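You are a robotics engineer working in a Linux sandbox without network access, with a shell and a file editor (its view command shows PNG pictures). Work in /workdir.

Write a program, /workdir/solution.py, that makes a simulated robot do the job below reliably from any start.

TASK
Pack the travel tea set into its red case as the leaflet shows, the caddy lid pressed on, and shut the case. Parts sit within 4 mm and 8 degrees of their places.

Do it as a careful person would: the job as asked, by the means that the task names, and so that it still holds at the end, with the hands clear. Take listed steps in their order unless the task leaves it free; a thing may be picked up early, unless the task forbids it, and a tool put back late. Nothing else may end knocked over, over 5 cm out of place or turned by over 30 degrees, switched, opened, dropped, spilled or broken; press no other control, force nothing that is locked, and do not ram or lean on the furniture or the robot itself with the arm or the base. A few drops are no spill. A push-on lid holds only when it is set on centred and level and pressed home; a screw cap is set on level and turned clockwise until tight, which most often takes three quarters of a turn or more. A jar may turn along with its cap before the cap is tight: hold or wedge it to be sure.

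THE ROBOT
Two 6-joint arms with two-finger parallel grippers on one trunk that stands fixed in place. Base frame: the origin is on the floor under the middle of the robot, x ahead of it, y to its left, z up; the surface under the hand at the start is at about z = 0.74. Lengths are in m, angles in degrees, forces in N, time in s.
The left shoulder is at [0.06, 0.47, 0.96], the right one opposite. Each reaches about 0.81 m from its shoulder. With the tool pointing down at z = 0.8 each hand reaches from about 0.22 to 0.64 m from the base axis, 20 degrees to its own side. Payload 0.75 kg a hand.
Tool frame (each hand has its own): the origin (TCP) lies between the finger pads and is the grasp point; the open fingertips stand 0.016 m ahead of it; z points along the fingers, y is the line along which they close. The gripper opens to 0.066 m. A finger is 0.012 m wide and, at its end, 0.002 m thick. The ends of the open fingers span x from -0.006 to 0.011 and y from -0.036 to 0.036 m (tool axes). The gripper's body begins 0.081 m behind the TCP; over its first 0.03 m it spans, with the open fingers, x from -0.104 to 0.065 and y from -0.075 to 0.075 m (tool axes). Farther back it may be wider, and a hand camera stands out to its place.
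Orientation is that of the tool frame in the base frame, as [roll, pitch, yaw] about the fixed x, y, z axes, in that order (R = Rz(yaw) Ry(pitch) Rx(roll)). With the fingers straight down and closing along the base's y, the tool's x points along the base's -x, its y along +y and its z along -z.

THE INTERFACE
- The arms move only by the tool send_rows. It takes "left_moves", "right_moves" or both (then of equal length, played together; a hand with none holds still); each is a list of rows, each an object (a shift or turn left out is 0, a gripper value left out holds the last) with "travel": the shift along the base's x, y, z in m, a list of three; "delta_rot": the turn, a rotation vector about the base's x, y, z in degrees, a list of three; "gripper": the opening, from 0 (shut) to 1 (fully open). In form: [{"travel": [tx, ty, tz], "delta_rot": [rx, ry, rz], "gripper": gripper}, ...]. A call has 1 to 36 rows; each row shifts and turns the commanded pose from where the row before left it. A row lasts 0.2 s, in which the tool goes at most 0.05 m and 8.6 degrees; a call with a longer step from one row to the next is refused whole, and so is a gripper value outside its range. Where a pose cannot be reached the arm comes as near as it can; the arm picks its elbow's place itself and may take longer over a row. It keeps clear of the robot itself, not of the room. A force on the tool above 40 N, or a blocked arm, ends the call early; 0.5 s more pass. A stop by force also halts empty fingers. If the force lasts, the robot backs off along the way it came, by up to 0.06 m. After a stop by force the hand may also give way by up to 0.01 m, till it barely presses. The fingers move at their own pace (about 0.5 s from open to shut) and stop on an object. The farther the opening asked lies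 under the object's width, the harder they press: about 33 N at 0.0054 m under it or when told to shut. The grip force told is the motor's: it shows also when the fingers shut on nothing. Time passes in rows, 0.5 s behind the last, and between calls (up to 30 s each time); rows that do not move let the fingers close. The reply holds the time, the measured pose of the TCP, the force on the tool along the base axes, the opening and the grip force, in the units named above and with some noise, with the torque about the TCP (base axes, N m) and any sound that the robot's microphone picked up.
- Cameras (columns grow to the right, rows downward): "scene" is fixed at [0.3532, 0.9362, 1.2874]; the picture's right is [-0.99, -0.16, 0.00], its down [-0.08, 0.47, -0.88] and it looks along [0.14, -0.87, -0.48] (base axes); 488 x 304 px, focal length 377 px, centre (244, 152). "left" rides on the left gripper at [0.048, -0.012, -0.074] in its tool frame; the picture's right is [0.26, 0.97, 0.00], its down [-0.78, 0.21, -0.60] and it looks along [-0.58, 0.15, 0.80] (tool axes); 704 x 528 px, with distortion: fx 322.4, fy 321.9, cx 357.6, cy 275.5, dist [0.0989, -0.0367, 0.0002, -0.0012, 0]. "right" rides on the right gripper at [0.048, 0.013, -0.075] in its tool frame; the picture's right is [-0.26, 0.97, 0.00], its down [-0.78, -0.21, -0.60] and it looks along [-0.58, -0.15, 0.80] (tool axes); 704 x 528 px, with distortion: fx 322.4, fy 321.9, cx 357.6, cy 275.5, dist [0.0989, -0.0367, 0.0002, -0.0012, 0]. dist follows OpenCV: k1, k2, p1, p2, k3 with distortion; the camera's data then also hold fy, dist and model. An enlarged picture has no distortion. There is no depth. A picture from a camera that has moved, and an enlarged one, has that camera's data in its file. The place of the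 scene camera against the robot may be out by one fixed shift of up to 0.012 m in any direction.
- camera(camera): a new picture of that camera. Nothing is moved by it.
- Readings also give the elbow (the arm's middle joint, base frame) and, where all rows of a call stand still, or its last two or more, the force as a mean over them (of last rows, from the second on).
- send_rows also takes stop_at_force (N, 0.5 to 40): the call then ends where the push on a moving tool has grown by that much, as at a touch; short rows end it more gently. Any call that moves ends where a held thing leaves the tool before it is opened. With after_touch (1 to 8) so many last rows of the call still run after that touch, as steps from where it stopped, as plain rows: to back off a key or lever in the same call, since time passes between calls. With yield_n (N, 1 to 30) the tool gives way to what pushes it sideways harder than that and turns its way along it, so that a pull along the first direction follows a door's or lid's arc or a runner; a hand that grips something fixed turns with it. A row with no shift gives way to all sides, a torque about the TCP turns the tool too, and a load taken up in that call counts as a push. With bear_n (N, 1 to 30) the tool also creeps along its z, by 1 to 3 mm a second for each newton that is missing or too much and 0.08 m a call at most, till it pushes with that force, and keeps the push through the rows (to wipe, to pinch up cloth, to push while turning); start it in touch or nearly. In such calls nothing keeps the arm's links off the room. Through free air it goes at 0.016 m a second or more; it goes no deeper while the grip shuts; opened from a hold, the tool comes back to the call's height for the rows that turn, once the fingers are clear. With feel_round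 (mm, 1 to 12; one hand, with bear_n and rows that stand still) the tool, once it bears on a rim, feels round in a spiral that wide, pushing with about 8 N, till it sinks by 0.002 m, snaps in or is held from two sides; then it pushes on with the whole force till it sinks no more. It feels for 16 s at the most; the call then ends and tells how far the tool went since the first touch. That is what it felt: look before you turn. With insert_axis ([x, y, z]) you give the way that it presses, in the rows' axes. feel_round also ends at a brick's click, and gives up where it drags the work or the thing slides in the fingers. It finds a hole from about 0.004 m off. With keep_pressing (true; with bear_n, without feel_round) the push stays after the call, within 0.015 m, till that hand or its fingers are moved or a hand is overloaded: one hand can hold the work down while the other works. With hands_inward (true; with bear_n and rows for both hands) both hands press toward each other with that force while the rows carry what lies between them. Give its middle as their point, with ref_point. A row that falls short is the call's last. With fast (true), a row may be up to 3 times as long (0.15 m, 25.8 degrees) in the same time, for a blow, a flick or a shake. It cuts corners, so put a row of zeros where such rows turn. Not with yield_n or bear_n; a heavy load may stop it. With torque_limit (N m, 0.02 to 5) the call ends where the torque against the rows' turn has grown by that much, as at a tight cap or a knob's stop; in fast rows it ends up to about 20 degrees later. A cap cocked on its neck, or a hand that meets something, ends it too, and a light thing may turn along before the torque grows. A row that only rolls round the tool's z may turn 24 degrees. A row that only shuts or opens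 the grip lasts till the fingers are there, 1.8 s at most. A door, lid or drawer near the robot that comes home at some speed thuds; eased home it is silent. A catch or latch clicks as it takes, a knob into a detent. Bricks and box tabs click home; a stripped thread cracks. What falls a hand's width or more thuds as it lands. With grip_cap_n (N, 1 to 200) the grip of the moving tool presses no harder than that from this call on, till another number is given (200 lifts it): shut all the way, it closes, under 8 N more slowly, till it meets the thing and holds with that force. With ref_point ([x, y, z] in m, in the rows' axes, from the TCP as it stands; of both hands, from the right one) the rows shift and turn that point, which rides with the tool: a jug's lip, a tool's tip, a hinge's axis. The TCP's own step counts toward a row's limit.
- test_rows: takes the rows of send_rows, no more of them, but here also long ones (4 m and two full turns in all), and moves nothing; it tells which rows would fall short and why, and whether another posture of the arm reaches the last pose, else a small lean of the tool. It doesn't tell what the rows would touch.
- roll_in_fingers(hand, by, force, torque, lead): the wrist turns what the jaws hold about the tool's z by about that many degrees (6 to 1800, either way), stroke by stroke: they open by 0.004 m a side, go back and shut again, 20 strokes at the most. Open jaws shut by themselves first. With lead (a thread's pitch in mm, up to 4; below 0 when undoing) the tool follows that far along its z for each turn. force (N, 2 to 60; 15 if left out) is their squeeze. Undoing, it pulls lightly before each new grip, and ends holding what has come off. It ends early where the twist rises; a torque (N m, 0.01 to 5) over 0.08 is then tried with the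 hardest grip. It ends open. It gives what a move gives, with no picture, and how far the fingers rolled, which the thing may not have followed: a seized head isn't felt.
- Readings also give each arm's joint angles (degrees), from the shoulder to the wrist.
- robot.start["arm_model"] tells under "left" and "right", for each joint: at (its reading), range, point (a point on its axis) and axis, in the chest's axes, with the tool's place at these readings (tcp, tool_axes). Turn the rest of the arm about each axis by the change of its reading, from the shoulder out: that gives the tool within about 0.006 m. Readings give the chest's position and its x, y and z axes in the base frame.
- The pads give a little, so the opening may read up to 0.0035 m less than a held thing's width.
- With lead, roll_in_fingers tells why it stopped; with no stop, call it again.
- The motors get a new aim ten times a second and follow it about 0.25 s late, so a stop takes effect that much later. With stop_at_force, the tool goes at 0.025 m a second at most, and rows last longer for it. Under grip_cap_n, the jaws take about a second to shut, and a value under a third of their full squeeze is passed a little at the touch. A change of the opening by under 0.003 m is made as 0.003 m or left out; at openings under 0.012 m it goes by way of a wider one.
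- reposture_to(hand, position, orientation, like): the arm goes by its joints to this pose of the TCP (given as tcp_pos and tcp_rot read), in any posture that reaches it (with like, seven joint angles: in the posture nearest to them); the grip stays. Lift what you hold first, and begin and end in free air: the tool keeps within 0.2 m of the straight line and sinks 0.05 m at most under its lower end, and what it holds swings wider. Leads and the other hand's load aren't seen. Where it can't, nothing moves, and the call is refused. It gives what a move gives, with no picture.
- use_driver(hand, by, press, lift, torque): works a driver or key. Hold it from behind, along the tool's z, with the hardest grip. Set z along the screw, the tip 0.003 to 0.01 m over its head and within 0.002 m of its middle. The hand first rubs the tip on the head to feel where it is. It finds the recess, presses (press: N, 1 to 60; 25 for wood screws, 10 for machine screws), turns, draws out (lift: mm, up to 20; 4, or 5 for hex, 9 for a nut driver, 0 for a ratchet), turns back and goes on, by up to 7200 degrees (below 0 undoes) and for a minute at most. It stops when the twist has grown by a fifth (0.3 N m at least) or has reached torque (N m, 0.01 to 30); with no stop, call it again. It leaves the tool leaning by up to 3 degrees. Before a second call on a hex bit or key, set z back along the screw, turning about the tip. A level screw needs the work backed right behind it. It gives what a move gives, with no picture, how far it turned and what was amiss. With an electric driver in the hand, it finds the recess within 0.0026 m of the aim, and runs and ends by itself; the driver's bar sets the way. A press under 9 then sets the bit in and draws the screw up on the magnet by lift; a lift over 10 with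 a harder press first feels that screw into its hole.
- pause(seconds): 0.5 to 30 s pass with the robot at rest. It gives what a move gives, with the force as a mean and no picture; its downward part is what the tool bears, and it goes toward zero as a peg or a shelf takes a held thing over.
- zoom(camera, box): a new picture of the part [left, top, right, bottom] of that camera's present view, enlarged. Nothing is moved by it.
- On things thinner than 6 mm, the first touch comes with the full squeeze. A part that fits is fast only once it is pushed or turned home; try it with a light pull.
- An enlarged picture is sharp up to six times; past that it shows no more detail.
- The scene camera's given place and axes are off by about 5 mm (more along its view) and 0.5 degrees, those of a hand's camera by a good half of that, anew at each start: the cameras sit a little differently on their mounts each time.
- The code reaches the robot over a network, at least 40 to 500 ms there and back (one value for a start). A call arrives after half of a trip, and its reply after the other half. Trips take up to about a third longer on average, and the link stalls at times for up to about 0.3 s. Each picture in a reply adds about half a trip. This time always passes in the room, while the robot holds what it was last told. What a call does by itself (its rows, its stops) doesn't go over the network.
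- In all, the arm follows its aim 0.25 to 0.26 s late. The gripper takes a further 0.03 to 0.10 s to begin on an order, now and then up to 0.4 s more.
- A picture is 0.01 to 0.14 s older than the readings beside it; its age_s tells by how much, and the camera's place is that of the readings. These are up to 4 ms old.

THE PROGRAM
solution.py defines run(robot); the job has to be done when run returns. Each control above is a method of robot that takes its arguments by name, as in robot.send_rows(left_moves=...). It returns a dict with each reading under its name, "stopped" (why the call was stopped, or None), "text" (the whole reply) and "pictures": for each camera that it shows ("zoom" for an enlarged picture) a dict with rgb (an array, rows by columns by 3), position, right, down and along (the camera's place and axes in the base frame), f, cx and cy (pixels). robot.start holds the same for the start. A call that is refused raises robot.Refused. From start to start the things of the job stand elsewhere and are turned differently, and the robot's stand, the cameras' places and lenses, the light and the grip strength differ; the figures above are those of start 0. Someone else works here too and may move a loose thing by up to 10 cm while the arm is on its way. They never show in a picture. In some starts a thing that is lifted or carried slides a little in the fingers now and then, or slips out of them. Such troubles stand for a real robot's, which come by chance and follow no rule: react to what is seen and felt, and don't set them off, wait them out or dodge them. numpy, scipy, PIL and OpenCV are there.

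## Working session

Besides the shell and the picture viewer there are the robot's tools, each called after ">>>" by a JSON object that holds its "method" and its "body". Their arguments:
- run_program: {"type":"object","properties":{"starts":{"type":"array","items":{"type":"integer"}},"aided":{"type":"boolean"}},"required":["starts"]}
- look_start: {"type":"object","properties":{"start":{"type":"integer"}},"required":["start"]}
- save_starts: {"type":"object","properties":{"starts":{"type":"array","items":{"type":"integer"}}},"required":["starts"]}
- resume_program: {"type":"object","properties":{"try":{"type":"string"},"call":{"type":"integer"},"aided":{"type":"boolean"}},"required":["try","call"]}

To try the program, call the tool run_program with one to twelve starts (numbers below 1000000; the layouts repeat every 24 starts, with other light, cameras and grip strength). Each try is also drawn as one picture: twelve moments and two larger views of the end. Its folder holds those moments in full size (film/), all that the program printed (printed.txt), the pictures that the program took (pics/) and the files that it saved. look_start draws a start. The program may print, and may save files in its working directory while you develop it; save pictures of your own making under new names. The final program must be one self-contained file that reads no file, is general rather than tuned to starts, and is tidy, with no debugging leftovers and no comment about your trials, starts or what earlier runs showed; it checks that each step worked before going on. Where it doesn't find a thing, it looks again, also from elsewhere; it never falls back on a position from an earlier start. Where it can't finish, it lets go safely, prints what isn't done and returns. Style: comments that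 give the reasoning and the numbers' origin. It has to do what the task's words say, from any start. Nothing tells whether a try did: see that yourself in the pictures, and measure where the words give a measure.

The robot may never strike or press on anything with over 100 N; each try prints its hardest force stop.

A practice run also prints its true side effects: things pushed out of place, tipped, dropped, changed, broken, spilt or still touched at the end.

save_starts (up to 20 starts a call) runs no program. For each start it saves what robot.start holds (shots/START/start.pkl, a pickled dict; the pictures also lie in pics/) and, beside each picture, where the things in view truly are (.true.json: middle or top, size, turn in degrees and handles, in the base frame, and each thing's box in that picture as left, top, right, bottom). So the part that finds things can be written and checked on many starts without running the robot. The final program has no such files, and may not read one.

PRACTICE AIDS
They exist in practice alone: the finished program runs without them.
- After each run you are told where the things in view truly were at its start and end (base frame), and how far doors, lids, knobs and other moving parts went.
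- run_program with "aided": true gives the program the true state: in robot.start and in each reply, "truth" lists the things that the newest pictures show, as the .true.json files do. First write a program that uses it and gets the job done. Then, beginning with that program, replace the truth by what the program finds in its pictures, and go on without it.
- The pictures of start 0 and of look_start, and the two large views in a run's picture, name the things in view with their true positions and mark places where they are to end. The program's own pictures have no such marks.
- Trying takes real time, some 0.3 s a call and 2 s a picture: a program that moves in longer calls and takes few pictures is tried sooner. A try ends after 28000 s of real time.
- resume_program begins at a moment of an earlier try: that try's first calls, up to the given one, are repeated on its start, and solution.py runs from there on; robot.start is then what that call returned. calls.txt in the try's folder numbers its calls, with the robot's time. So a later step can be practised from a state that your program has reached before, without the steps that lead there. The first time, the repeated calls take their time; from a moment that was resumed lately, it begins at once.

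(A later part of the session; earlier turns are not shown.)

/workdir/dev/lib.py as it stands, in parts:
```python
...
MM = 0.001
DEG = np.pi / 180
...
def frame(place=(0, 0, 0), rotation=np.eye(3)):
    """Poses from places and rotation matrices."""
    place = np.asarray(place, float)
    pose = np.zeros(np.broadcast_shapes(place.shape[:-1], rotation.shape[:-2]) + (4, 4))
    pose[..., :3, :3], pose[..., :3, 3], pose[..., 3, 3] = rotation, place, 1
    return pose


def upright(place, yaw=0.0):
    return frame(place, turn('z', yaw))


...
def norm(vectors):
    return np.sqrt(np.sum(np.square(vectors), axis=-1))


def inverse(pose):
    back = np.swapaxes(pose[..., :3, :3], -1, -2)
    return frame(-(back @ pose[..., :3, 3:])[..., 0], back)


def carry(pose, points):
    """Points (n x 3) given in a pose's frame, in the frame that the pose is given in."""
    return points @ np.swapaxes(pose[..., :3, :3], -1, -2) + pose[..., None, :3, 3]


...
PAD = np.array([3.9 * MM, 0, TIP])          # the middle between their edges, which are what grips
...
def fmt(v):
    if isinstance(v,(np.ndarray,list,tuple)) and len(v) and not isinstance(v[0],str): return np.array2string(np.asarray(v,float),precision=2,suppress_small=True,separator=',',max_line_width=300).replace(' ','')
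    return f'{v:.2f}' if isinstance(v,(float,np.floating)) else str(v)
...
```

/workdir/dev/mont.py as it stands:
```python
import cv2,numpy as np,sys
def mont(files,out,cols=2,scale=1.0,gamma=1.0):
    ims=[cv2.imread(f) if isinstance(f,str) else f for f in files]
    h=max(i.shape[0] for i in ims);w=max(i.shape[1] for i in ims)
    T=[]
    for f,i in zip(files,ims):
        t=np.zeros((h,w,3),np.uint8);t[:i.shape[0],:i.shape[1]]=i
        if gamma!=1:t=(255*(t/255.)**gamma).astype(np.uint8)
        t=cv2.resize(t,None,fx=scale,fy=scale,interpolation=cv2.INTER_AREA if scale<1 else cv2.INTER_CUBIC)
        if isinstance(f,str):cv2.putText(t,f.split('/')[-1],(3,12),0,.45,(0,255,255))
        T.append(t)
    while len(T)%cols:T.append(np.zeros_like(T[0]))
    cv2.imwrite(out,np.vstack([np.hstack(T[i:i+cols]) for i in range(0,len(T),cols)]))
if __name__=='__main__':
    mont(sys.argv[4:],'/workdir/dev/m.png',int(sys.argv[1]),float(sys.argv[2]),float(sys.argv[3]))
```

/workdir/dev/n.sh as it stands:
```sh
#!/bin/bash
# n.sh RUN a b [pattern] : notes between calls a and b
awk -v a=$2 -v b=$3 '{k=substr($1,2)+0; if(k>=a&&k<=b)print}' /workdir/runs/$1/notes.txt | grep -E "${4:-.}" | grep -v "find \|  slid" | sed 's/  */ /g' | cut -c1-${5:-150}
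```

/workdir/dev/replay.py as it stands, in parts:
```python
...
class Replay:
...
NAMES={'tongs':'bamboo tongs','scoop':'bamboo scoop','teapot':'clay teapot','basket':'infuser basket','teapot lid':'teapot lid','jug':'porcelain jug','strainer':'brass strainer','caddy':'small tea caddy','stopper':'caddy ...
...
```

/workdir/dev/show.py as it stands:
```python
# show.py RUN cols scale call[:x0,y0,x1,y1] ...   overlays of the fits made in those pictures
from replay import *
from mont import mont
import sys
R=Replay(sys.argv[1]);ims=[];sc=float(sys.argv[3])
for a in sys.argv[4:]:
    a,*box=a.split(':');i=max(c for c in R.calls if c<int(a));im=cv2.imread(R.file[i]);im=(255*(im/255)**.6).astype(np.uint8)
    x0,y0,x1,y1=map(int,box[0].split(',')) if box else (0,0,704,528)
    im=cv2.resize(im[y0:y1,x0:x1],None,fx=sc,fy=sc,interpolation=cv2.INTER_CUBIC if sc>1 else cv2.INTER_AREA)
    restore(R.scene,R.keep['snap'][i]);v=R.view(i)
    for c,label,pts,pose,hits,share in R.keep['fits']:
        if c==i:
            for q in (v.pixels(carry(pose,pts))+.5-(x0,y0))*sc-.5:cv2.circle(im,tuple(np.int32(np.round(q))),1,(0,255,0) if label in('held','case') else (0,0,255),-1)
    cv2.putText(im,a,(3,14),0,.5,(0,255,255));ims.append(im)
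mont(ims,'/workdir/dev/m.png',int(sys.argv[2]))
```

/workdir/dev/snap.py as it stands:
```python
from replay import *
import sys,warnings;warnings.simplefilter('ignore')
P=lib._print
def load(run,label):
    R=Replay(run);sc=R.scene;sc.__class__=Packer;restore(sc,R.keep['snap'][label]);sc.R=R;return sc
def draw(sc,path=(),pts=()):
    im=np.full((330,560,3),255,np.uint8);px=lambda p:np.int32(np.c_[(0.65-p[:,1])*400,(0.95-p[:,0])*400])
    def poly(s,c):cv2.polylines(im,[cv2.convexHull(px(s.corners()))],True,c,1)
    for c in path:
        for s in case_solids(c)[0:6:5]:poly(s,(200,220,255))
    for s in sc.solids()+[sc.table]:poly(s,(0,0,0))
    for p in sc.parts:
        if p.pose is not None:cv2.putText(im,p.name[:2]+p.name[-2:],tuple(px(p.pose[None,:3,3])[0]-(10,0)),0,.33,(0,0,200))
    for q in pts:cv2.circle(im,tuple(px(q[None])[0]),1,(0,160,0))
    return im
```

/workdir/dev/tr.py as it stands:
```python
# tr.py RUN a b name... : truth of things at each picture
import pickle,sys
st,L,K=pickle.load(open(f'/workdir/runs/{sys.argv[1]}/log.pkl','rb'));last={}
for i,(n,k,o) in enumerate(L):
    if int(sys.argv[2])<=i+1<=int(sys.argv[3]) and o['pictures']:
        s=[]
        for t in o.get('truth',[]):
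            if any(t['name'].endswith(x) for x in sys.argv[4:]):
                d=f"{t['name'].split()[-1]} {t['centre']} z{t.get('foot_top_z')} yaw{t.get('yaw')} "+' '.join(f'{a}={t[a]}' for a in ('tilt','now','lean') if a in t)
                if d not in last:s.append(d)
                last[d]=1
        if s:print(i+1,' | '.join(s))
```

```bash
cd /workdir; bash dev/n.sh 025_start15 790 824 "plan|see|open|PRINT|aside|SOUND|low" 170; python3 dev/tr.py 025_start15 790 900 caddy; echo; bash dev/n.sh 025_start16 306 315; python3 dev/tr.py 025_start16 300 400 strainer; echo;  bash dev/n.sh 025_start17 205 235; python3 dev/tr.py 025_start17 205 240 caddy basket tongs | cut -c1-250
```

```text
[793] low 8 1.3,0.3,9.8 1.1,-0.8,8.0 1.6,-2.3,9.2 0.2,-2.4,6.5 0.2,-2.5,4.8 0.3,-2.2,2.5 -0.2,-1.7,-0.0 
[800] low 8 -0.6,-1.4,3.8 -1.1,-0.5,1.9 -0.8,-0.7,1.9 -0.5,-0.8,1.9 -0.2,-1.3,1.9 0.3,-1.5,1.7 0.4,-1.7,1.6 
[802] see held 132/162 [0.2,0.3,-0.3,-0.,0.1,0.] 
[802] see case 13/25 [0.3,0.1,0.4,-0.,-0.1,0.8] 
[810] low 7 -1.0,-0.7,2.9 -0.9,-0.7,3.0 -0.5,-2.0,3.8 0.2,-2.6,4.3 0.7,-1.7,2.9 0.9,-0.7,0.6 0.4,0.3,-1.9 
[817] low 8 0.5,0.5,3.4 0.7,0.9,2.6 0.6,1.2,2.1 0.2,1.2,2.1 0.7,-0.2,1.5 0.9,-0.4,1.5 1.2,-0.6,1.5 
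[818] low 2 1.2,-0.6,15.5 1.8,-2.3,15.4 
[823] see case 10/12 [0.8,-0.,0.1,0.,-0.,-0.2] 
[823] see caddy 31/159 [-0.3,-6.,-0.,0.,-0.,180.] 
[823] see caddy 42/159 [-3.,-10.2,1.7,6.5,11.7,179.5] 
[823] PRINT Trouble: the caddy is not where it was 
802 caddy [0.441, -0.13, 0.81] z[0.778, 0.841] yaw91.0 tilt=3
823 caddy [0.46, -0.142, 0.792] z[0.746, 0.837] yaw80.0 tilt=44

[306] see strainer 96/102 [0.2,-0.1,0.5,-0.,0.,-0.] 
[307] opening 56.20 width 58.00 
[309] see held 86/89 [0.2,0.5,-0.1,0.6,0.3,0.] 
[311] STOPPED stopped in row 24 (right hand): the held thing left the tool; the commanded pose is now the measured one 
[311] PRINT Trouble: the right arm: stopped in row 24 (right hand): the held thing left the tool; the commanded pose is now the measured one 
[315] see case 212/220 [1.1,0.3,-0.,0.,0.,-0.1] 
306 strainer [0.37, -0.438, 0.752] z[0.74, 0.764] yaw-7.0 tilt=0
309 strainer [0.369, -0.442, 0.773] z[0.76, 0.785] yaw-7.0 tilt=1
315 strainer [0.35, -0.164, 0.782] z[0.77, 0.794] yaw33.0 tilt=0

[207] see case 55/61 [-0.7,0.1,0.4,-0.,-0.,0.1] 
[207] see basket 117/128 [-0.1,0.9,-0.6,0.,-0.,0.] 
[215] low 7 1.0,-0.7,17.4 -0.1,-0.4,12.3 0.8,-1.2,11.3 -0.0,-0.1,5.1 0.4,-0.7,4.0 0.3,-0.7,1.9 -0.1,0.1,0.2 
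[217] pinch 28.00 24.00 
[219] STOPPED stopped in row 4 (left hand): the held thing left the tool; the commanded pose is now the measured one 
[219] PRINT Trouble: the left arm: stopped in row 4 (left hand): the held thing left the tool; the commanded pose is now the measured one 
[223] see case 285/285 [-1.7,14.9,0.3,-0.,0.,-7.3] 
[223] ===== place_case' t 505.70 
[223] plan basket left cost=0.98 direct=0.98 grip=[0.,35.,0.] via=None
[223] plan teapot lid right cost=0.36 direct=0.36 grip=[0.,15.,0.] via=None
[223] plan strainer right cost=2.85 direct=2.85 grip=[0.,45.,0.] via=None
[223] plan scoop right cost=1.07 direct=1.07 grip=[0.,20.,0.] via=None
[223] plan cup 1 right cost=0.04 direct=0.04 grip=[0.,5.,0.] via=None
[223] plan caddy left cost=2.95 direct=inf grip=[0.,10.,0.] via=[0.39,0.09]
[223] plan caddy lid right cost=0.02 direct=0.02 grip=[0.,10.,0.] via=None
[223] plan stopper left cost=9.04 direct=inf grip=[0.,40.,0.] via=[0.39,0.08]
[223] plan cup 3 left cost=3.10 direct=3.49 grip=[0.,10.,0.] via=[0.4,0.09]
[223] plan teapot right cost=0.47 direct=0.47 grip=[127.5,15.,0.] via=None
[223] plan jug left cost=3.10 direct=inf grip=[-75.,10.,-0.] via=[0.39,0.1]
[223] plan tongs left cost=5.91 direct=inf grip=[-1.75,9.85,10.15] via=[0.57,0.2]
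[223] plan cup 4 left cost=3.20 direct=inf grip=[0.,10.,0.] via=[0.39,0.09]
[223] plan cup 2 right cost=0.02 direct=0.02 grip=[0.,10.,0.] via=None
[223] case to [0.46,-0.14] -90.00 152.65 
[223] stroke left [145.,-64.5,-9.] 15.00 20 of 40 
[225] see case 191/204 [-0.3,-0.8,0.,0.1,-0.,-0.] 
[226] PRINT Trouble: the left arm: fell short 
[230] see case 337/337 [0.4,1.1,-0.5,-0.,0.,0.] 
[230] ===== place_case'' t 558.00 
[230] plan basket left cost=0.98 direct=0.98 grip=[0.,35.,0.] via=None
[230] plan teapot lid right cost=0.35 direct=0.35 grip=[0.,15.,0.] via=None
[230] plan strainer right cost=2.85 direct=2.85 grip=[0.,45.,0.] via=None
[230] plan scoop right cost=1.07 direct=1.07 grip=[0.,20.,0.] via=None
[230] plan cup 1 right cost=0.04 direct=0.04 grip=[0.,5.,0.] via=None
[230] plan caddy left cost=2.98 direct=inf grip=[0.,10.,0.] via=[0.39,0.09]
[230] plan caddy lid right cost=0.02 direct=0.02 grip=[0.,10.,0.] via=None
[230] plan stopper left cost=9.04 direct=inf grip=[0.,40.,0.] via=[0.39,0.08]
[230] plan cup 3 left cost=3.39 direct=3.50 grip=[0.,10.,0.] via=[0.43,0.09]
[230] plan teapot right cost=0.47 direct=0.47 grip=[127.5,15.,0.] via=None
[230] plan jug left cost=3.24 direct=inf grip=[-75.,10.,-0.] via=[0.4,0.1]
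[230] plan tongs left cost=5.75 direct=inf grip=[-1.75,9.85,10.15] via=[0.39,0.13]
[230] plan cup 4 left cost=3.24 direct=inf grip=[0.,10.,0.] via=[0.39,0.09]
[230] plan cup 2 right cost=0.02 direct=0.02 grip=[0.,10.,0.] via=None
[230] case to [0.46,-0.14] -90.00 152.62 
[230] stroke left [145.,-64.5,-9.] 15.00 20 of 40 
[233] see case 181/198 [-0.4,-1.1,0.6,0.,-0.1,-0.] 
207 basket [0.642, 0.107, 0.762] z[0.74, 0.785] yaw-109.0 tilt=0 | caddy [0.546, 0.181, 0.77] z[0.74, 0.8] yaw178.0 tilt=0 | tongs [0.643, 0.287, 0.748] z[0.74, 0.756] yaw-92.0 tilt=0
```

```bash
cd /workdir; a=$(grep -m1 "===== pack caddy" runs/025_start15/notes.txt | sed 's/\[\([0-9]*\).*/\1/'); bash dev/n.sh 025_start15 $a 824 "plan|see|open" | tr '\n' ';' | sed 's/see //g'; python3 dev/tr.py 025_start15 $a 824 caddy "tea case"; cd dev; python3 show.py 025_start15 2 0.9 802 823
```

```text
[696] case 44/44 [-0.6,0.4,0.,-0.,0.,0.1] ;[696] strainer 106/113 [0.2,0.3,0.1,0.,-0.,110.] ;[696] plan caddy left cost=4.76 direct=4.76 grip=[0.,55.,0.] via=None;[698] caddy 95/159 [-0.7,-0.8,-1.5,0.1,-0.1,-0.1] ;[708] caddy 55/80 [0.1,0.6,0.8,0.,-0.,-0.] ;[709] opening 48.60 width 50.00 ;[711] held 93/166 [-6.7,-0.8,7.3,-0.,-5.3,-0.] ;[714] held 134/162 [2.3,0.6,-0.1,-0.3,1.1,0.2] ;[714] case 17/24 [-0.4,-0.2,0.4,0.,-0.,-0.5] ;[730] held 133/164 [-0.3,-0.1,0.3,-0.1,-0.1,0.1] ;[730] case 17/24 [-0.3,-0.7,0.5,0.,-0.,-0.] ;[748] held 134/162 [0.3,-0.1,-0.4,0.1,0.1,-0.1] ;[748] case 16/25 [0.1,0.,-0.,-0.,0.,0.] ;[764] held 133/164 [-0.1,-0.,0.1,0.,-0.,-0.] ;[764] case 12/25 [-2.3,-1.8,0.6,0.,-0.1,-0.6] ;[784] held 133/163 [-0.1,-0.1,0.1,-0.,0.,0.1] ;[784] case 18/24 [-0.2,-0.8,0.4,0.,-0.,0.1] ;[802] held 132/162 [0.2,0.3,-0.3,-0.,0.1,0.] ;[802] case 13/25 [0.3,0.1,0.4,-0.,-0.1,0.8] ;[823] case 10/12 [0.8,-0.,0.1,0.,-0.,-0.2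] ;[823] caddy 31/159 [-0.3,-6.,-0.,0.,-0.,180.] ;[823] caddy 42/159 [-3.,-10.2,1.7,6.5,11.7,179.5] ;696 case [0.41, -0.043, 0.756] z[0.74, 0.772] yaw-100.0 tilt=0 | caddy [0.412, 0.337, 0.77] z[0.74, 0.8] yaw10.0 tilt=0
711 caddy [0.414, 0.336, 0.792] z[0.762, 0.822] yaw10.0 tilt=0
714 caddy [0.441, -0.13, 0.816] z[0.784, 0.848] yaw91.0 tilt=4
730 caddy [0.447, -0.133, 0.811] z[0.78, 0.842] yaw92.0 tilt=2
748 caddy [0.441, -0.13, 0.811] z[0.78, 0.843] yaw92.0 tilt=3
764 caddy [0.445, -0.129, 0.804] z[0.773, 0.836] yaw92.0 tilt=3
784 caddy [0.44, -0.129, 0.807] z[0.776, 0.839] yaw91.0 tilt=3
802 caddy [0.441, -0.13, 0.81] z[0.778, 0.841] yaw91.0 tilt=3
823 caddy [0.46, -0.142, 0.792] z[0.746, 0.837] yaw80.0 tilt=44
```

View /workdir/dev/m.png

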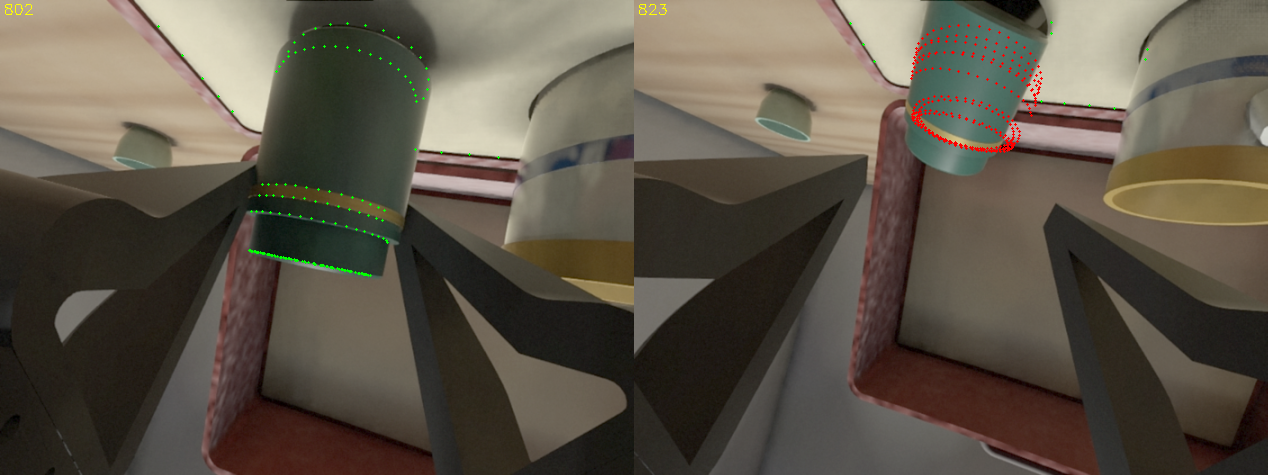

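```bash
cd /workdir/dev && cat > t66.py <<'EOF'
# per seating: tilt, attempts, first aim error, height left
from snap import *
import collections
E=collections.defaultdict(list)
for f in [f for r in sys.argv[1:] for f in sorted(glob.glob(f'/workdir/runs/{r}_start*'))]:
    R=Replay(f);F=R.keep['fits'];lows=R.keep.get('low',[]);n=0
    for k,(c,label,pts,pose,hits,share) in enumerate(F[:-1]):
        if label=='held' and F[k+1][0]==c and F[k+1][1]=='case':
            a=next(a for a in R.keep['snap'][c]['arms'] if a['held'] is not None);part=R.scene.parts[a['held']]
            pp=pose@frame(-PAD)@a['hold'];bel=inverse(F[k+1][3])@pp@frame((0,{'teapot':-.007,'jug':-.005}.get(part.name,0),part.height/2))
            T=R.log[c][2].get('truth',[]);tc=[t for t in T if t['name']=='tea case'];tp=[t for t in T if t['name']==NAMES[part.kind]]
            err=min([norm((bel[:3,3]-carry(inverse(upright((*tc[0]['centre'][:2],.77),tc[0]['yaw']*DEG)),np.array([t['centre']]))[0])[:2]) for t in tp],default=np.nan)/MM if tc else np.nan
            nxt=next((g for g in F[k+2:] if g[1] in('held',part.name)),None)
            if nxt is None:continue
            n+=1
            if n==1:e0=err
            if nxt[1]!='held':
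                left=-[l for m,l in lows if m<=nxt[0]][-1][-1][2]/MM;g=inverse(a['hold']);tilt=np.arcsin(g[2,0])/DEG
                E[part.kind].append((round(-tilt/5)*5,n,e0,left));n=0
for k,v in E.items():
    v=np.array(sorted(v));P(k,len(v),'left',fmt(np.percentile(v[:,3],[0,50,90,100]).round(1)),' '.join(f"{t:.0f}:"+''.join('%d'%min(x,9) for x in v[v[:,0]==t,1])+'(%.1f)'%np.nanmax(v[v[:,0]==t,2]) for t in np.unique(v[:,0])))
EOF
python3 t66.py 023 025
```

```text
tongs 25 left [-0.2,2.5,4.3,6.2] -20:4(1.5) -15:1(1.5) -5:11(1.1) 0:11223(6.6) 5:11111(3.1) 10:1111(1.1) 15:14(3.4) 20:2(0.6) 25:12(1.5) 30:12(0.7)
scoop 22 left [0.3,1.1,4.,4.2] -5:1(0.7) 0:1(0.5) 5:11111111(0.9) 10:1111111(1.3) 15:11(1.7) 20:1(0.4) 45:1(2.1) 55:1(0.6)
teapot 19 left [1.,10.7,13.6,13.7] -15:1(0.6) 10:1(0.8) 15:11(0.6) 20:1112233(1.6) 25:1(0.4) 30:33(1.1) 35:11(1.1) 40:1(2.0) 45:18(0.9)
basket 17 left [0.7,30.,32.5,32.8] 10:111123(1.6) 15:1111(0.6) 20:12(1.0) 25:111(1.3) 30:2(1.7) 35:1(0.8)
teapot lid 18 left [-0.1,2.6,4.9,5.] -35:13(1.8) 0:2(1.3) 10:12(1.3) 15:1(1.4) 20:11(0.6) 25:112(0.7) 30:112(1.9) 40:111(1.0) 60:1(1.0)
jug 19 left [0.3,12.3,13.6,14.6] 10:112(9.8) 15:122(0.8) 20:11(0.4) 25:11112223(1.2) 30:13(0.6) 35:1(1.0)
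strainer 15 left [-1.,1.,10.3,10.6] 5:1(0.4) 10:11111(0.9) 15:113(1.1) 20:1(1.0) 25:1(0.4) 35:11(1.0) 40:1(1.1) 45:1(1.2)
caddy 15 left [0.3,1.2,11.1,15.4] 10:1(0.7) 20:1(1.7) 25:11(1.6) 30:1123(1.1) 35:1(2.2) 40:114(12.0) 45:1(0.9) 50:16(7.9)
stopper 14 left [0.8,4.1,4.6,5.9] -50:1(0.5) -40:11(1.2) -30:2(0.7) 0:11(1.0) 10:1(1.2) 20:11(0.7) 35:22(0.9) 40:22(0.5) 45:1(0.4)
caddy lid 14 left [0.5,2.6,9.3,9.6] 5:1111(1.0) 10:11111112(1.6) 15:15(1.0)
cup 56 left [0.1,0.6,1.,13.6] -5:1(0.8) 0:1111111(0.9) 5:111111112(1.4) 10:111111111111111111111111111111(1.3) 15:1(1.8) 20:11(1.5) 25:3(0.5) 30:11(0.8) 35:11(1.5) 45:1(0.7)
```

```bash
cd /workdir && wc -l src/*.py && cat src/10_geometry.py src/20_things.py
```

```text
   186 src/10_geometry.py
   187 src/20_things.py
   267 src/30_arm.py
   264 src/40_vision.py
   124 src/50_finding.py
   347 src/60_scene.py
   343 src/70_planning.py
   174 src/80_watching.py
   375 src/90_packing.py
  2267 total
"""Packs the travel tea set into its case in the leaflet's order and shuts the case.

The arms' readings are several degrees off, while the seats leave about 1 mm of
play. So each arm first calibrates itself on the case's foam, whose cut-outs make
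a good target. Parts are found by their colour and their rims, and each is seen
again just before it is gripped, in the fingers above its seat, and once released.

Lengths are in m and angles in radians. A pose is a 4 x 4 matrix in the base frame.
"""
import contextlib
import copy
import functools

import cv2
import numpy as np
from scipy.optimize import least_squares
from scipy.spatial.transform import Rotation

MM = 0.001
DEG = np.pi / 180
TABLE = 0.74
UP = np.array([0.0, 0.0, 1.0])


class Trouble(Exception):
    """A step did not work; the caller looks again and decides how to go on."""


# ---------------------------------------------------------------- poses

def turn(axis, angle):
    """Rotation matrices about the axis 'x', 'y' or 'z', for one angle or many."""
    angle = np.asarray(angle, float)
    k = 'xyz'.index(axis)
    i, j = (k + 1) % 3, (k + 2) % 3
    matrix = np.zeros(angle.shape + (3, 3))
    matrix[..., k, k] = 1
    matrix[..., i, i] = matrix[..., j, j] = np.cos(angle)
    matrix[..., j, i] = np.sin(angle)
    matrix[..., i, j] = -np.sin(angle)
    return matrix


def frame(place=(0, 0, 0), rotation=np.eye(3)):
    """Poses from places and rotation matrices."""
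    place = np.asarray(place, float)
    pose = np.zeros(np.broadcast_shapes(place.shape[:-1], rotation.shape[:-2]) + (4, 4))
    pose[..., :3, :3], pose[..., :3, 3], pose[..., 3, 3] = rotation, place, 1
    return pose


def upright(place, yaw=0.0):
    return frame(place, turn('z', yaw))


def yaw_of(pose):
    return np.arctan2(pose[..., 1, 0], pose[..., 0, 0])


def tilt_of(pose):
    return np.arccos(np.clip(pose[2, 2], -1, 1))


def wrap(angle, period=2 * np.pi):
    return (angle + period / 2) % period - period / 2


def norm(vectors):
    return np.sqrt(np.sum(np.square(vectors), axis=-1))


def inverse(pose):
    back = np.swapaxes(pose[..., :3, :3], -1, -2)
    return frame(-(back @ pose[..., :3, 3:])[..., 0], back)


def carry(pose, points):
    """Points (n x 3) given in a pose's frame, in the frame that the pose is given in."""
    return points @ np.swapaxes(pose[..., :3, :3], -1, -2) + pose[..., None, :3, 3]


def shifted(pose, by):
    return frame(by) @ pose


def small_move(six):
    """Poses from a shift and a rotation vector."""
    six = np.asarray(six, float)
    return frame(six[..., :3], Rotation.from_rotvec(six[..., 3:]).as_matrix())


def as_six(pose):
    return np.concatenate([pose[..., :3, 3], Rotation.from_matrix(pose[..., :3, :3]).as_rotvec()], -1)


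def straight(start, end, step):
    """Poses from after start up to end, evenly spaced; a turn counts by a lever of 0.2 m."""
    six = as_six(inverse(start) @ end)
    count = int(max(norm(six[:3]), 0.2 * norm(six[3:])) / step) + 1
    return start @ small_move(np.outer(np.arange(1, count + 1) / count, six))


def grid(*axes):
    """Every combination of the given values, one to a row."""
    return np.stack(np.meshgrid(*axes, indexing='ij'), -1).reshape(-1, len(axes)).astype(float)


def span(half, step):
    """Values from -half to half, zero among them."""
    count = int(round(half / step))
    return np.arange(-count, count + 1) * step


# ---------------------------------------------------------------- solids

class Solid:
    """A box, or a cylinder about its z axis, given by its middle's pose and half sizes."""

    def __init__(self, pose, half, is_round=False):
        self.pose, self.half, self.is_round = pose, np.asarray(half, float), is_round

    @classmethod
    def between(cls, pose, low, high, is_round=False):
        low, high = np.array(low, float), np.array(high, float)
        return cls(pose @ frame((low + high) / 2), (high - low) / 2, is_round)

    def local(self, points):
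        return (points - self.pose[:3, 3]) @ self.pose[:3, :3]

    def distance(self, points):
        """Distance to the surface, below zero inside."""
        inner = np.abs(self.local(points))
        if self.is_round:
            over = [np.hypot(inner[..., 0], inner[..., 1]) - self.half[0], inner[..., 2] - self.half[2]]
        else:
            over = [inner[..., k] - self.half[k] for k in range(3)]
        return np.sqrt(sum(np.maximum(o, 0) ** 2 for o in over)) + np.minimum(np.maximum.reduce(over), 0)

    def corners(self):
        if not self.is_round:
            return carry(self.pose, grid((-1, 1), (-1, 1), (-1, 1)) * self.half)
        angle, side = grid(np.arange(16) * np.pi / 8, (-1, 1)).T
        return carry(self.pose, np.c_[np.cos(angle), np.sin(angle), side] * self.half)

    def hides(self, eye, points):
        """Whether the solid's box stands between the eye and each point."""
        start = self.local(eye)
        way = self.local(points) - start + 1e-9
        first, second = (-self.half - start) / way, (self.half - start) / way
        enter, leave = np.minimum(first, second).max(-1), np.maximum(first, second).min(-1)
        return (enter < leave) & (enter < 1) & (leave > 0)


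# An outline is an array of edge samples: n x (point, direction along the edge, facing) x 3.
# An edge is only looked for from the side that it faces.

def circle(radius, z, at=(0, 0), overhang=None, count=48):
    """A level circle: a rim seen from above, or a line round a wall that overhangs it by that slope."""
    angle = np.arange(count) * 2 * np.pi / count
    out = np.c_[np.cos(angle), np.sin(angle), 0 * angle]
    facing = np.tile(UP, (count, 1)) if overhang is None else out - (overhang + 0.05) * UP
    return np.stack([radius * out + [*at, z], np.cross(UP, out), facing], 1)


def moved(outline, pose):
    return outline @ pose[:3, :3].T + np.outer((1, 0, 0), pose[:3, 3])


def line(start, end, step=4 * MM, facing=UP):
    start, end = np.array(start, float), np.array(end, float)
    count = max(int(norm(end - start) / step), 3)
    points = start + (np.arange(count)[:, None] + 0.5) / count * (end - start)
    along = (end - start) / norm(end - start)
    return np.stack([points, np.tile(along, (count, 1)), np.tile(facing, (count, 1))], 1)


def rectangle(at, half, z, step, trim):
    """A level rectangle, run anticlockwise like a circle, without its corners."""
    signs = np.array([(-1, -1), (1, -1), (1, 1), (-1, 1), (-1, -1)])
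    corners = np.c_[np.array(at) + signs * half, np.full(5, z)]
    sides = []
    for start, end in zip(corners, corners[1:]):
        cut = trim * (end - start) / norm(end - start)
        sides.append(line(start + cut, end - cut, step))
    return np.concatenate(sides)


# ---------------------------------------------------------------- the tea set
# All sizes were measured in enlarged pictures. The case's frame lies in the middle of the
# foam's top, x to the right as the leaflet draws it and y toward the hinge.

FOAM_TOP = TABLE + 30 * MM
FOAM_HALF = np.array([150, 105]) * MM
CASE_HALF = np.array([158, 113]) * MM
HINGE = np.array([0, 114, 2]) * MM
LID_DEPTH = 82 * MM
LID_OPEN = 102 * DEG
HANDLE = np.array([0, -253, 27]) * MM       # the middle of its bar, from the hinge, lid shut

# Round holes as x, y, radius; slots as x, y, half length, half width.
HOLES = {name: np.array(size) * MM for name, size in {
    'teapot': (-98, 57.7, 28.25), 'jug': (-6, 57.7, 27.5), 'caddy': (84, 57.7, 25.7),
    'cup 1': (-108, -64.5, 24), 'cup 2': (-36, -64.5, 24),
    'cup 3': (36, -64.5, 24), 'cup 4': (108, -64.5, 24)}.items()}
SLOTS = {name: np.array(size) * MM for name, size in {
    'tongs': (-58, -4.4, 71.1, 9.05), 'scoop': (90, -4.4, 43.6, 15.05)}.items()}


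def foam_outline():
    """The foam's edges, each run so that the bright foam lies to its right."""
    border = rectangle((0, 0), FOAM_HALF, 0, 12 * MM, 12 * MM)
    border[:, 1] *= -1
    return np.concatenate([circle(hole[2], 0, hole[:2], count=32) for hole in HOLES.values()]
                          + [rectangle(slot[:2], slot[2:4], 0, 6 * MM, 2 * MM) for slot in SLOTS.values()]
                          + [border])


FOAM_OUTLINE = foam_outline()


def lid_pose(case, angle):
    return case @ frame(HINGE, turn('x', -angle))


def lid_outline():
    """The twelve edges of the lid, each facing the way of either side that it bounds."""
    half = np.r_[CASE_HALF, LID_DEPTH / 2]
    middle, axes = np.array([0, -HINGE[1], half[2]]), np.diag(half)
    return np.concatenate([line(middle + one * axes[i] + other * axes[j] - axes[3 - i - j],
                                middle + one * axes[i] + other * axes[j] + axes[3 - i - j], 12 * MM, one * axes[i])
                           for i in range(3) for j in range(3) if i != j for one in (-1, 1) for other in (-1, 1)])


def case_solids(case, angle=LID_OPEN):
    """The tray, then the hollow lid: four walls, its padded top and the handle."""
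    x, y, wall, pad = CASE_HALF[0], -2 * CASE_HALF[1] - MM, 8 * MM, 58 * MM
    pieces = [((-x, y, 0), (wall - x, 0, LID_DEPTH)), ((x - wall, y, 0), (x, 0, LID_DEPTH)),
              ((-x, y, 0), (x, y + wall, LID_DEPTH)), ((-x, -wall, 0), (x, 0, LID_DEPTH)),
              ((-x, y, pad), (x, 0, LID_DEPTH)),
              (HANDLE - np.array([46, 5, 5]) * MM, HANDLE + np.array([46, 27, 5]) * MM)]
    tray = Solid.between(case, (*-CASE_HALF, TABLE - FOAM_TOP), (*CASE_HALF, HINGE[2]))
    return [tray] + [Solid.between(lid_pose(case, angle), *piece) for piece in pieces]


# Each part's hue: the logarithms of red and of blue over green, with the foam taken as white.
HUES = {'tongs': (0.13, -0.2), 'scoop': (0.15, -0.3), 'teapot': (0.34, 0), 'basket': (-0.04, 0.16),
        'teapot lid': (0.27, 0.05), 'jug': (-0.02, 0.1), 'strainer': (0.18, -0.39), 'caddy': (-0.24, 0.02),
        'stopper': (-0.03, 0.17), 'caddy lid': (-0.19, -0.01), 'cup': (-0.23, 0.02)}

# The leaflet, an A3 sheet, leans back from its frame's x axis: half its width, its upper edge's y and z.
LEAFLET = np.array([210, 139, 263]) * MM


def leaflet_solid(pose):
    """The sheet with 1 cm to spare, and the room behind it."""
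    sheet = pose @ frame((0, 0, 0), turn('x', np.arctan2(LEAFLET[2], LEAFLET[1])))
    return Solid.between(sheet, (-LEAFLET[0] - 0.01, -0.01, -0.15), (LEAFLET[0] + 0.01, norm(LEAFLET[1:]) + 0.01, 0.005))


class Part:
    """A part of the set. Its frame lies in the middle of its foot, turned like the case's once packed.

    Sizes are given in mm. shape lists stacked cylinders as (radius, top), or one bar as (half
    length, half width, top). rings lists circles as (radius, z) or (radius, z, overhang). grip
    is the fingertips' height and the width there. The part goes on the one below, or in the foam,
    with its foot at the height rise; it is then sunk into that by depth, with that much play.
    """

    def __init__(self, name, shape, rings, grip, depth, play, below=None, rise=None, extra=()):
        self.name, self.kind, self.below = name, name.rstrip(' 1234'), below
        self.stack = below.stack if below else name
        self.shape = np.array(shape) * MM
        self.is_bar = self.shape.shape[1] == 3
        self.radius, self.half_width, self.height = self.shape[:, [0, -2, -1]].max(0)
        self.grip_z, self.width = np.array(grip) * MM
        self.depth, self.play = depth * MM, play * MM
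        self.rims = [np.array(ring) * MM for ring in rings if len(ring) == 2]
        self.outline = np.concatenate([circle(ring[0] * MM, ring[1] * MM, (0, 0), *ring[2:]) for ring in rings]
                                      + list(extra))
        self.spout = None                   # its outline, if there is one
        self.period = 0.0                   # the least turn that leaves it looking the same
        self.offset = frame((0, 0, rise * MM) if below else (*{**HOLES, **SLOTS}[name][:2], -self.depth))
        self.is_tight = False               # whether it has to be pressed home
        self.snaps = False                  # whether that can be heard
        self.pose = None                    # None while it isn't known
        self.lost_at = None                 # where it was last, if it has gone from there
        self.packed = self.snapped = False

    def solids(self, pose=None):
        pose = self.pose if pose is None else pose
        feet = np.r_[0, self.shape[:-1, -1]]
        solids = [Solid.between(pose, (-size[0], -size[-2], foot), (size[0], size[-2], size[-1]), not self.is_bar)
                  for size, foot in zip(self.shape, feet)]
        if self.spout is not None:
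            solids.append(Solid.between(pose, self.spout[:, 0].min(0), self.spout[:, 0].max(0)))
        return solids

    def edges(self, sunk=False):
        """Its outline with the spout; sunk leaves out what its seat covers."""
        outline = self.outline if self.spout is None else np.r_[self.outline, self.spout]
        return outline[outline[:, 0, 2] >= sunk * self.depth]

    def corners(self, pose):
        return np.concatenate([solid.corners() for solid in self.solids(pose)])

    def seat(self, case):
        """Where it belongs: on the part below as that was last seen, else as the leaflet has it."""
        if self.below is None:
            return case @ self.offset
        return (self.below.pose if self.below.packed else self.below.seat(case)) @ self.offset


def spout_outline(reach, z, slope, length, end_radius, root_radius):
    """A spout toward -y: its end face, and both sides, which only stand out from the pot if seen from above or behind."""
    end = frame((0, -reach * MM, z * MM), turn('x', (90 - slope) * DEG))
    sides = [line(*carry(end, np.array([(side * end_radius, 0, 0), (side * root_radius, 0, -length)]) * MM),
                  1.5 * MM, end[:3, 1]) for side in (-1, 1)]
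    return np.concatenate([moved(circle(end_radius * MM, 0, count=24), end)] + sides)


def edge(start, end, facing=UP, step=4):
    return line(np.array(start) * MM, np.array(end) * MM, step * MM, facing)


def tongs_outline():
    """Two arms, 3 mm thick and 16 mm tall, joined by a block at the -x end."""
    edges = [edge((end, -5, 16), (end, 5, 16), step=1) for end in (-70, -50)]
    for side in (-1, 1):
        outward = (0, side, -0.15)
        edges += [edge((-70, side * 8, 16), (70, side * 8, 16)), edge((-50, side * 5, 16), (70, side * 5, 16)),
                  edge((-70, side * 8, 0), (70, side * 8, 0), outward)]
        edges += [edge((end, side * 8, 16), (end, side * 5, 16)) for end in (-70, 70)]
        edges += [edge((end, side * 8, 2), (end, side * 8, 14), outward, 2) for end in (-70, 70)]
    return edges


def scoop_outline():
    """Half a pipe with a 3 mm wall, open upward."""
    edges = [edge((-42.5, y, 16), (42.5, y, 16)) for y in (-14, -11, 11, 14)]
    for end in (-1, 1):
        face = frame(np.array([end * 42.5, 0, 14]) * MM, turn('y', end * np.pi / 2))
        inner, outer = (moved(circle(radius * MM, 0, count=28), face) for radius in (11, 14))
        inner[:, 2] = UP
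        edges += [ring[ring[:, 0, 2] < 15 * MM] for ring in (inner, outer)]
    return edges


def tea_set():
    """The parts, in the leaflet's order."""
    tongs = Part('tongs', [(70, 8, 16)], [], (8, 16), 7, 1.0, extra=tongs_outline())
    scoop = Part('scoop', [(42.5, 14, 16)], [], (8, 28), 7, 1.0, extra=scoop_outline())
    teapot = Part('teapot', [(27, 16), (30, 57)], [(27.2, 57.2), (23.6, 57.2), (25.3, 0, 0.25)], (35, 60), 16, 3)
    basket = Part('basket', [(22, 35), (27, 45)], [(27, 45), (20.5, 45), (27, 35.7, 0), (19.8, 1.3, 0.25)],
                  (38, 54), 35, 3, teapot, 22)
    pot_lid = Part('teapot lid', [(26, 10), (8.5, 23.5)], [(26, 9), (8.5, 22.5), (25.8, 7.5, 0)],
                   (14, 16), 7, 1.4, basket, 38)
    jug = Part('jug', [(28, 66)], [(28, 66), (25, 66), (28.1, 46, 0), (28.1, 40, 0), (25, 0, 0.1)], (50, 56), 16, 2)
    strainer = Part('strainer', [(22, 14), (29, 24)], [(29, 24), (26, 24), (29, 14, 0)], (16, 58), 14, 5, jug, 52)
    caddy = Part('caddy', [(25, 48), (21.5, 60)],
                 [(21.5, 60), (19.4, 60), (25, 48, 0), (25.1, 43, 0), (25.1, 39.7, 0), (25, 0, 0)], (35, 50), 16, 0.7)
    stopper = Part('stopper', [(21.5, 9), (7, 21)], [(21.5, 9), (6, 21), (7, 9, 0)],
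                   (13, 14), 7, 0.6, caddy, 53)
    caddy_lid = Part('caddy lid', [(25, 32)], [(25.2, 30.7), (16, 32), (13, 32), (25.2, 0, 0)], (20, 50), 12, 0.4, caddy, 48)
    cups = [Part(f'cup {k}', [(22, 14), (25, 36)], [(25, 36), (22.5, 36)], (24, 48), 16, 5)
            for k in (1, 2, 3, 4)]
    teapot.spout = spout_outline(39.3, 56.3, 66, 12, 3.9, 5)
    jug.spout = spout_outline(34.1, 63.9, 55, 7, 4.4, 5.6)
    tongs.period = teapot.period = jug.period = 2 * np.pi
    scoop.period = np.pi
    stopper.is_tight = caddy_lid.is_tight = caddy_lid.snaps = True
    return [tongs, scoop, teapot, basket, pot_lid, jug, strainer, caddy, stopper, caddy_lid, *cups]
```

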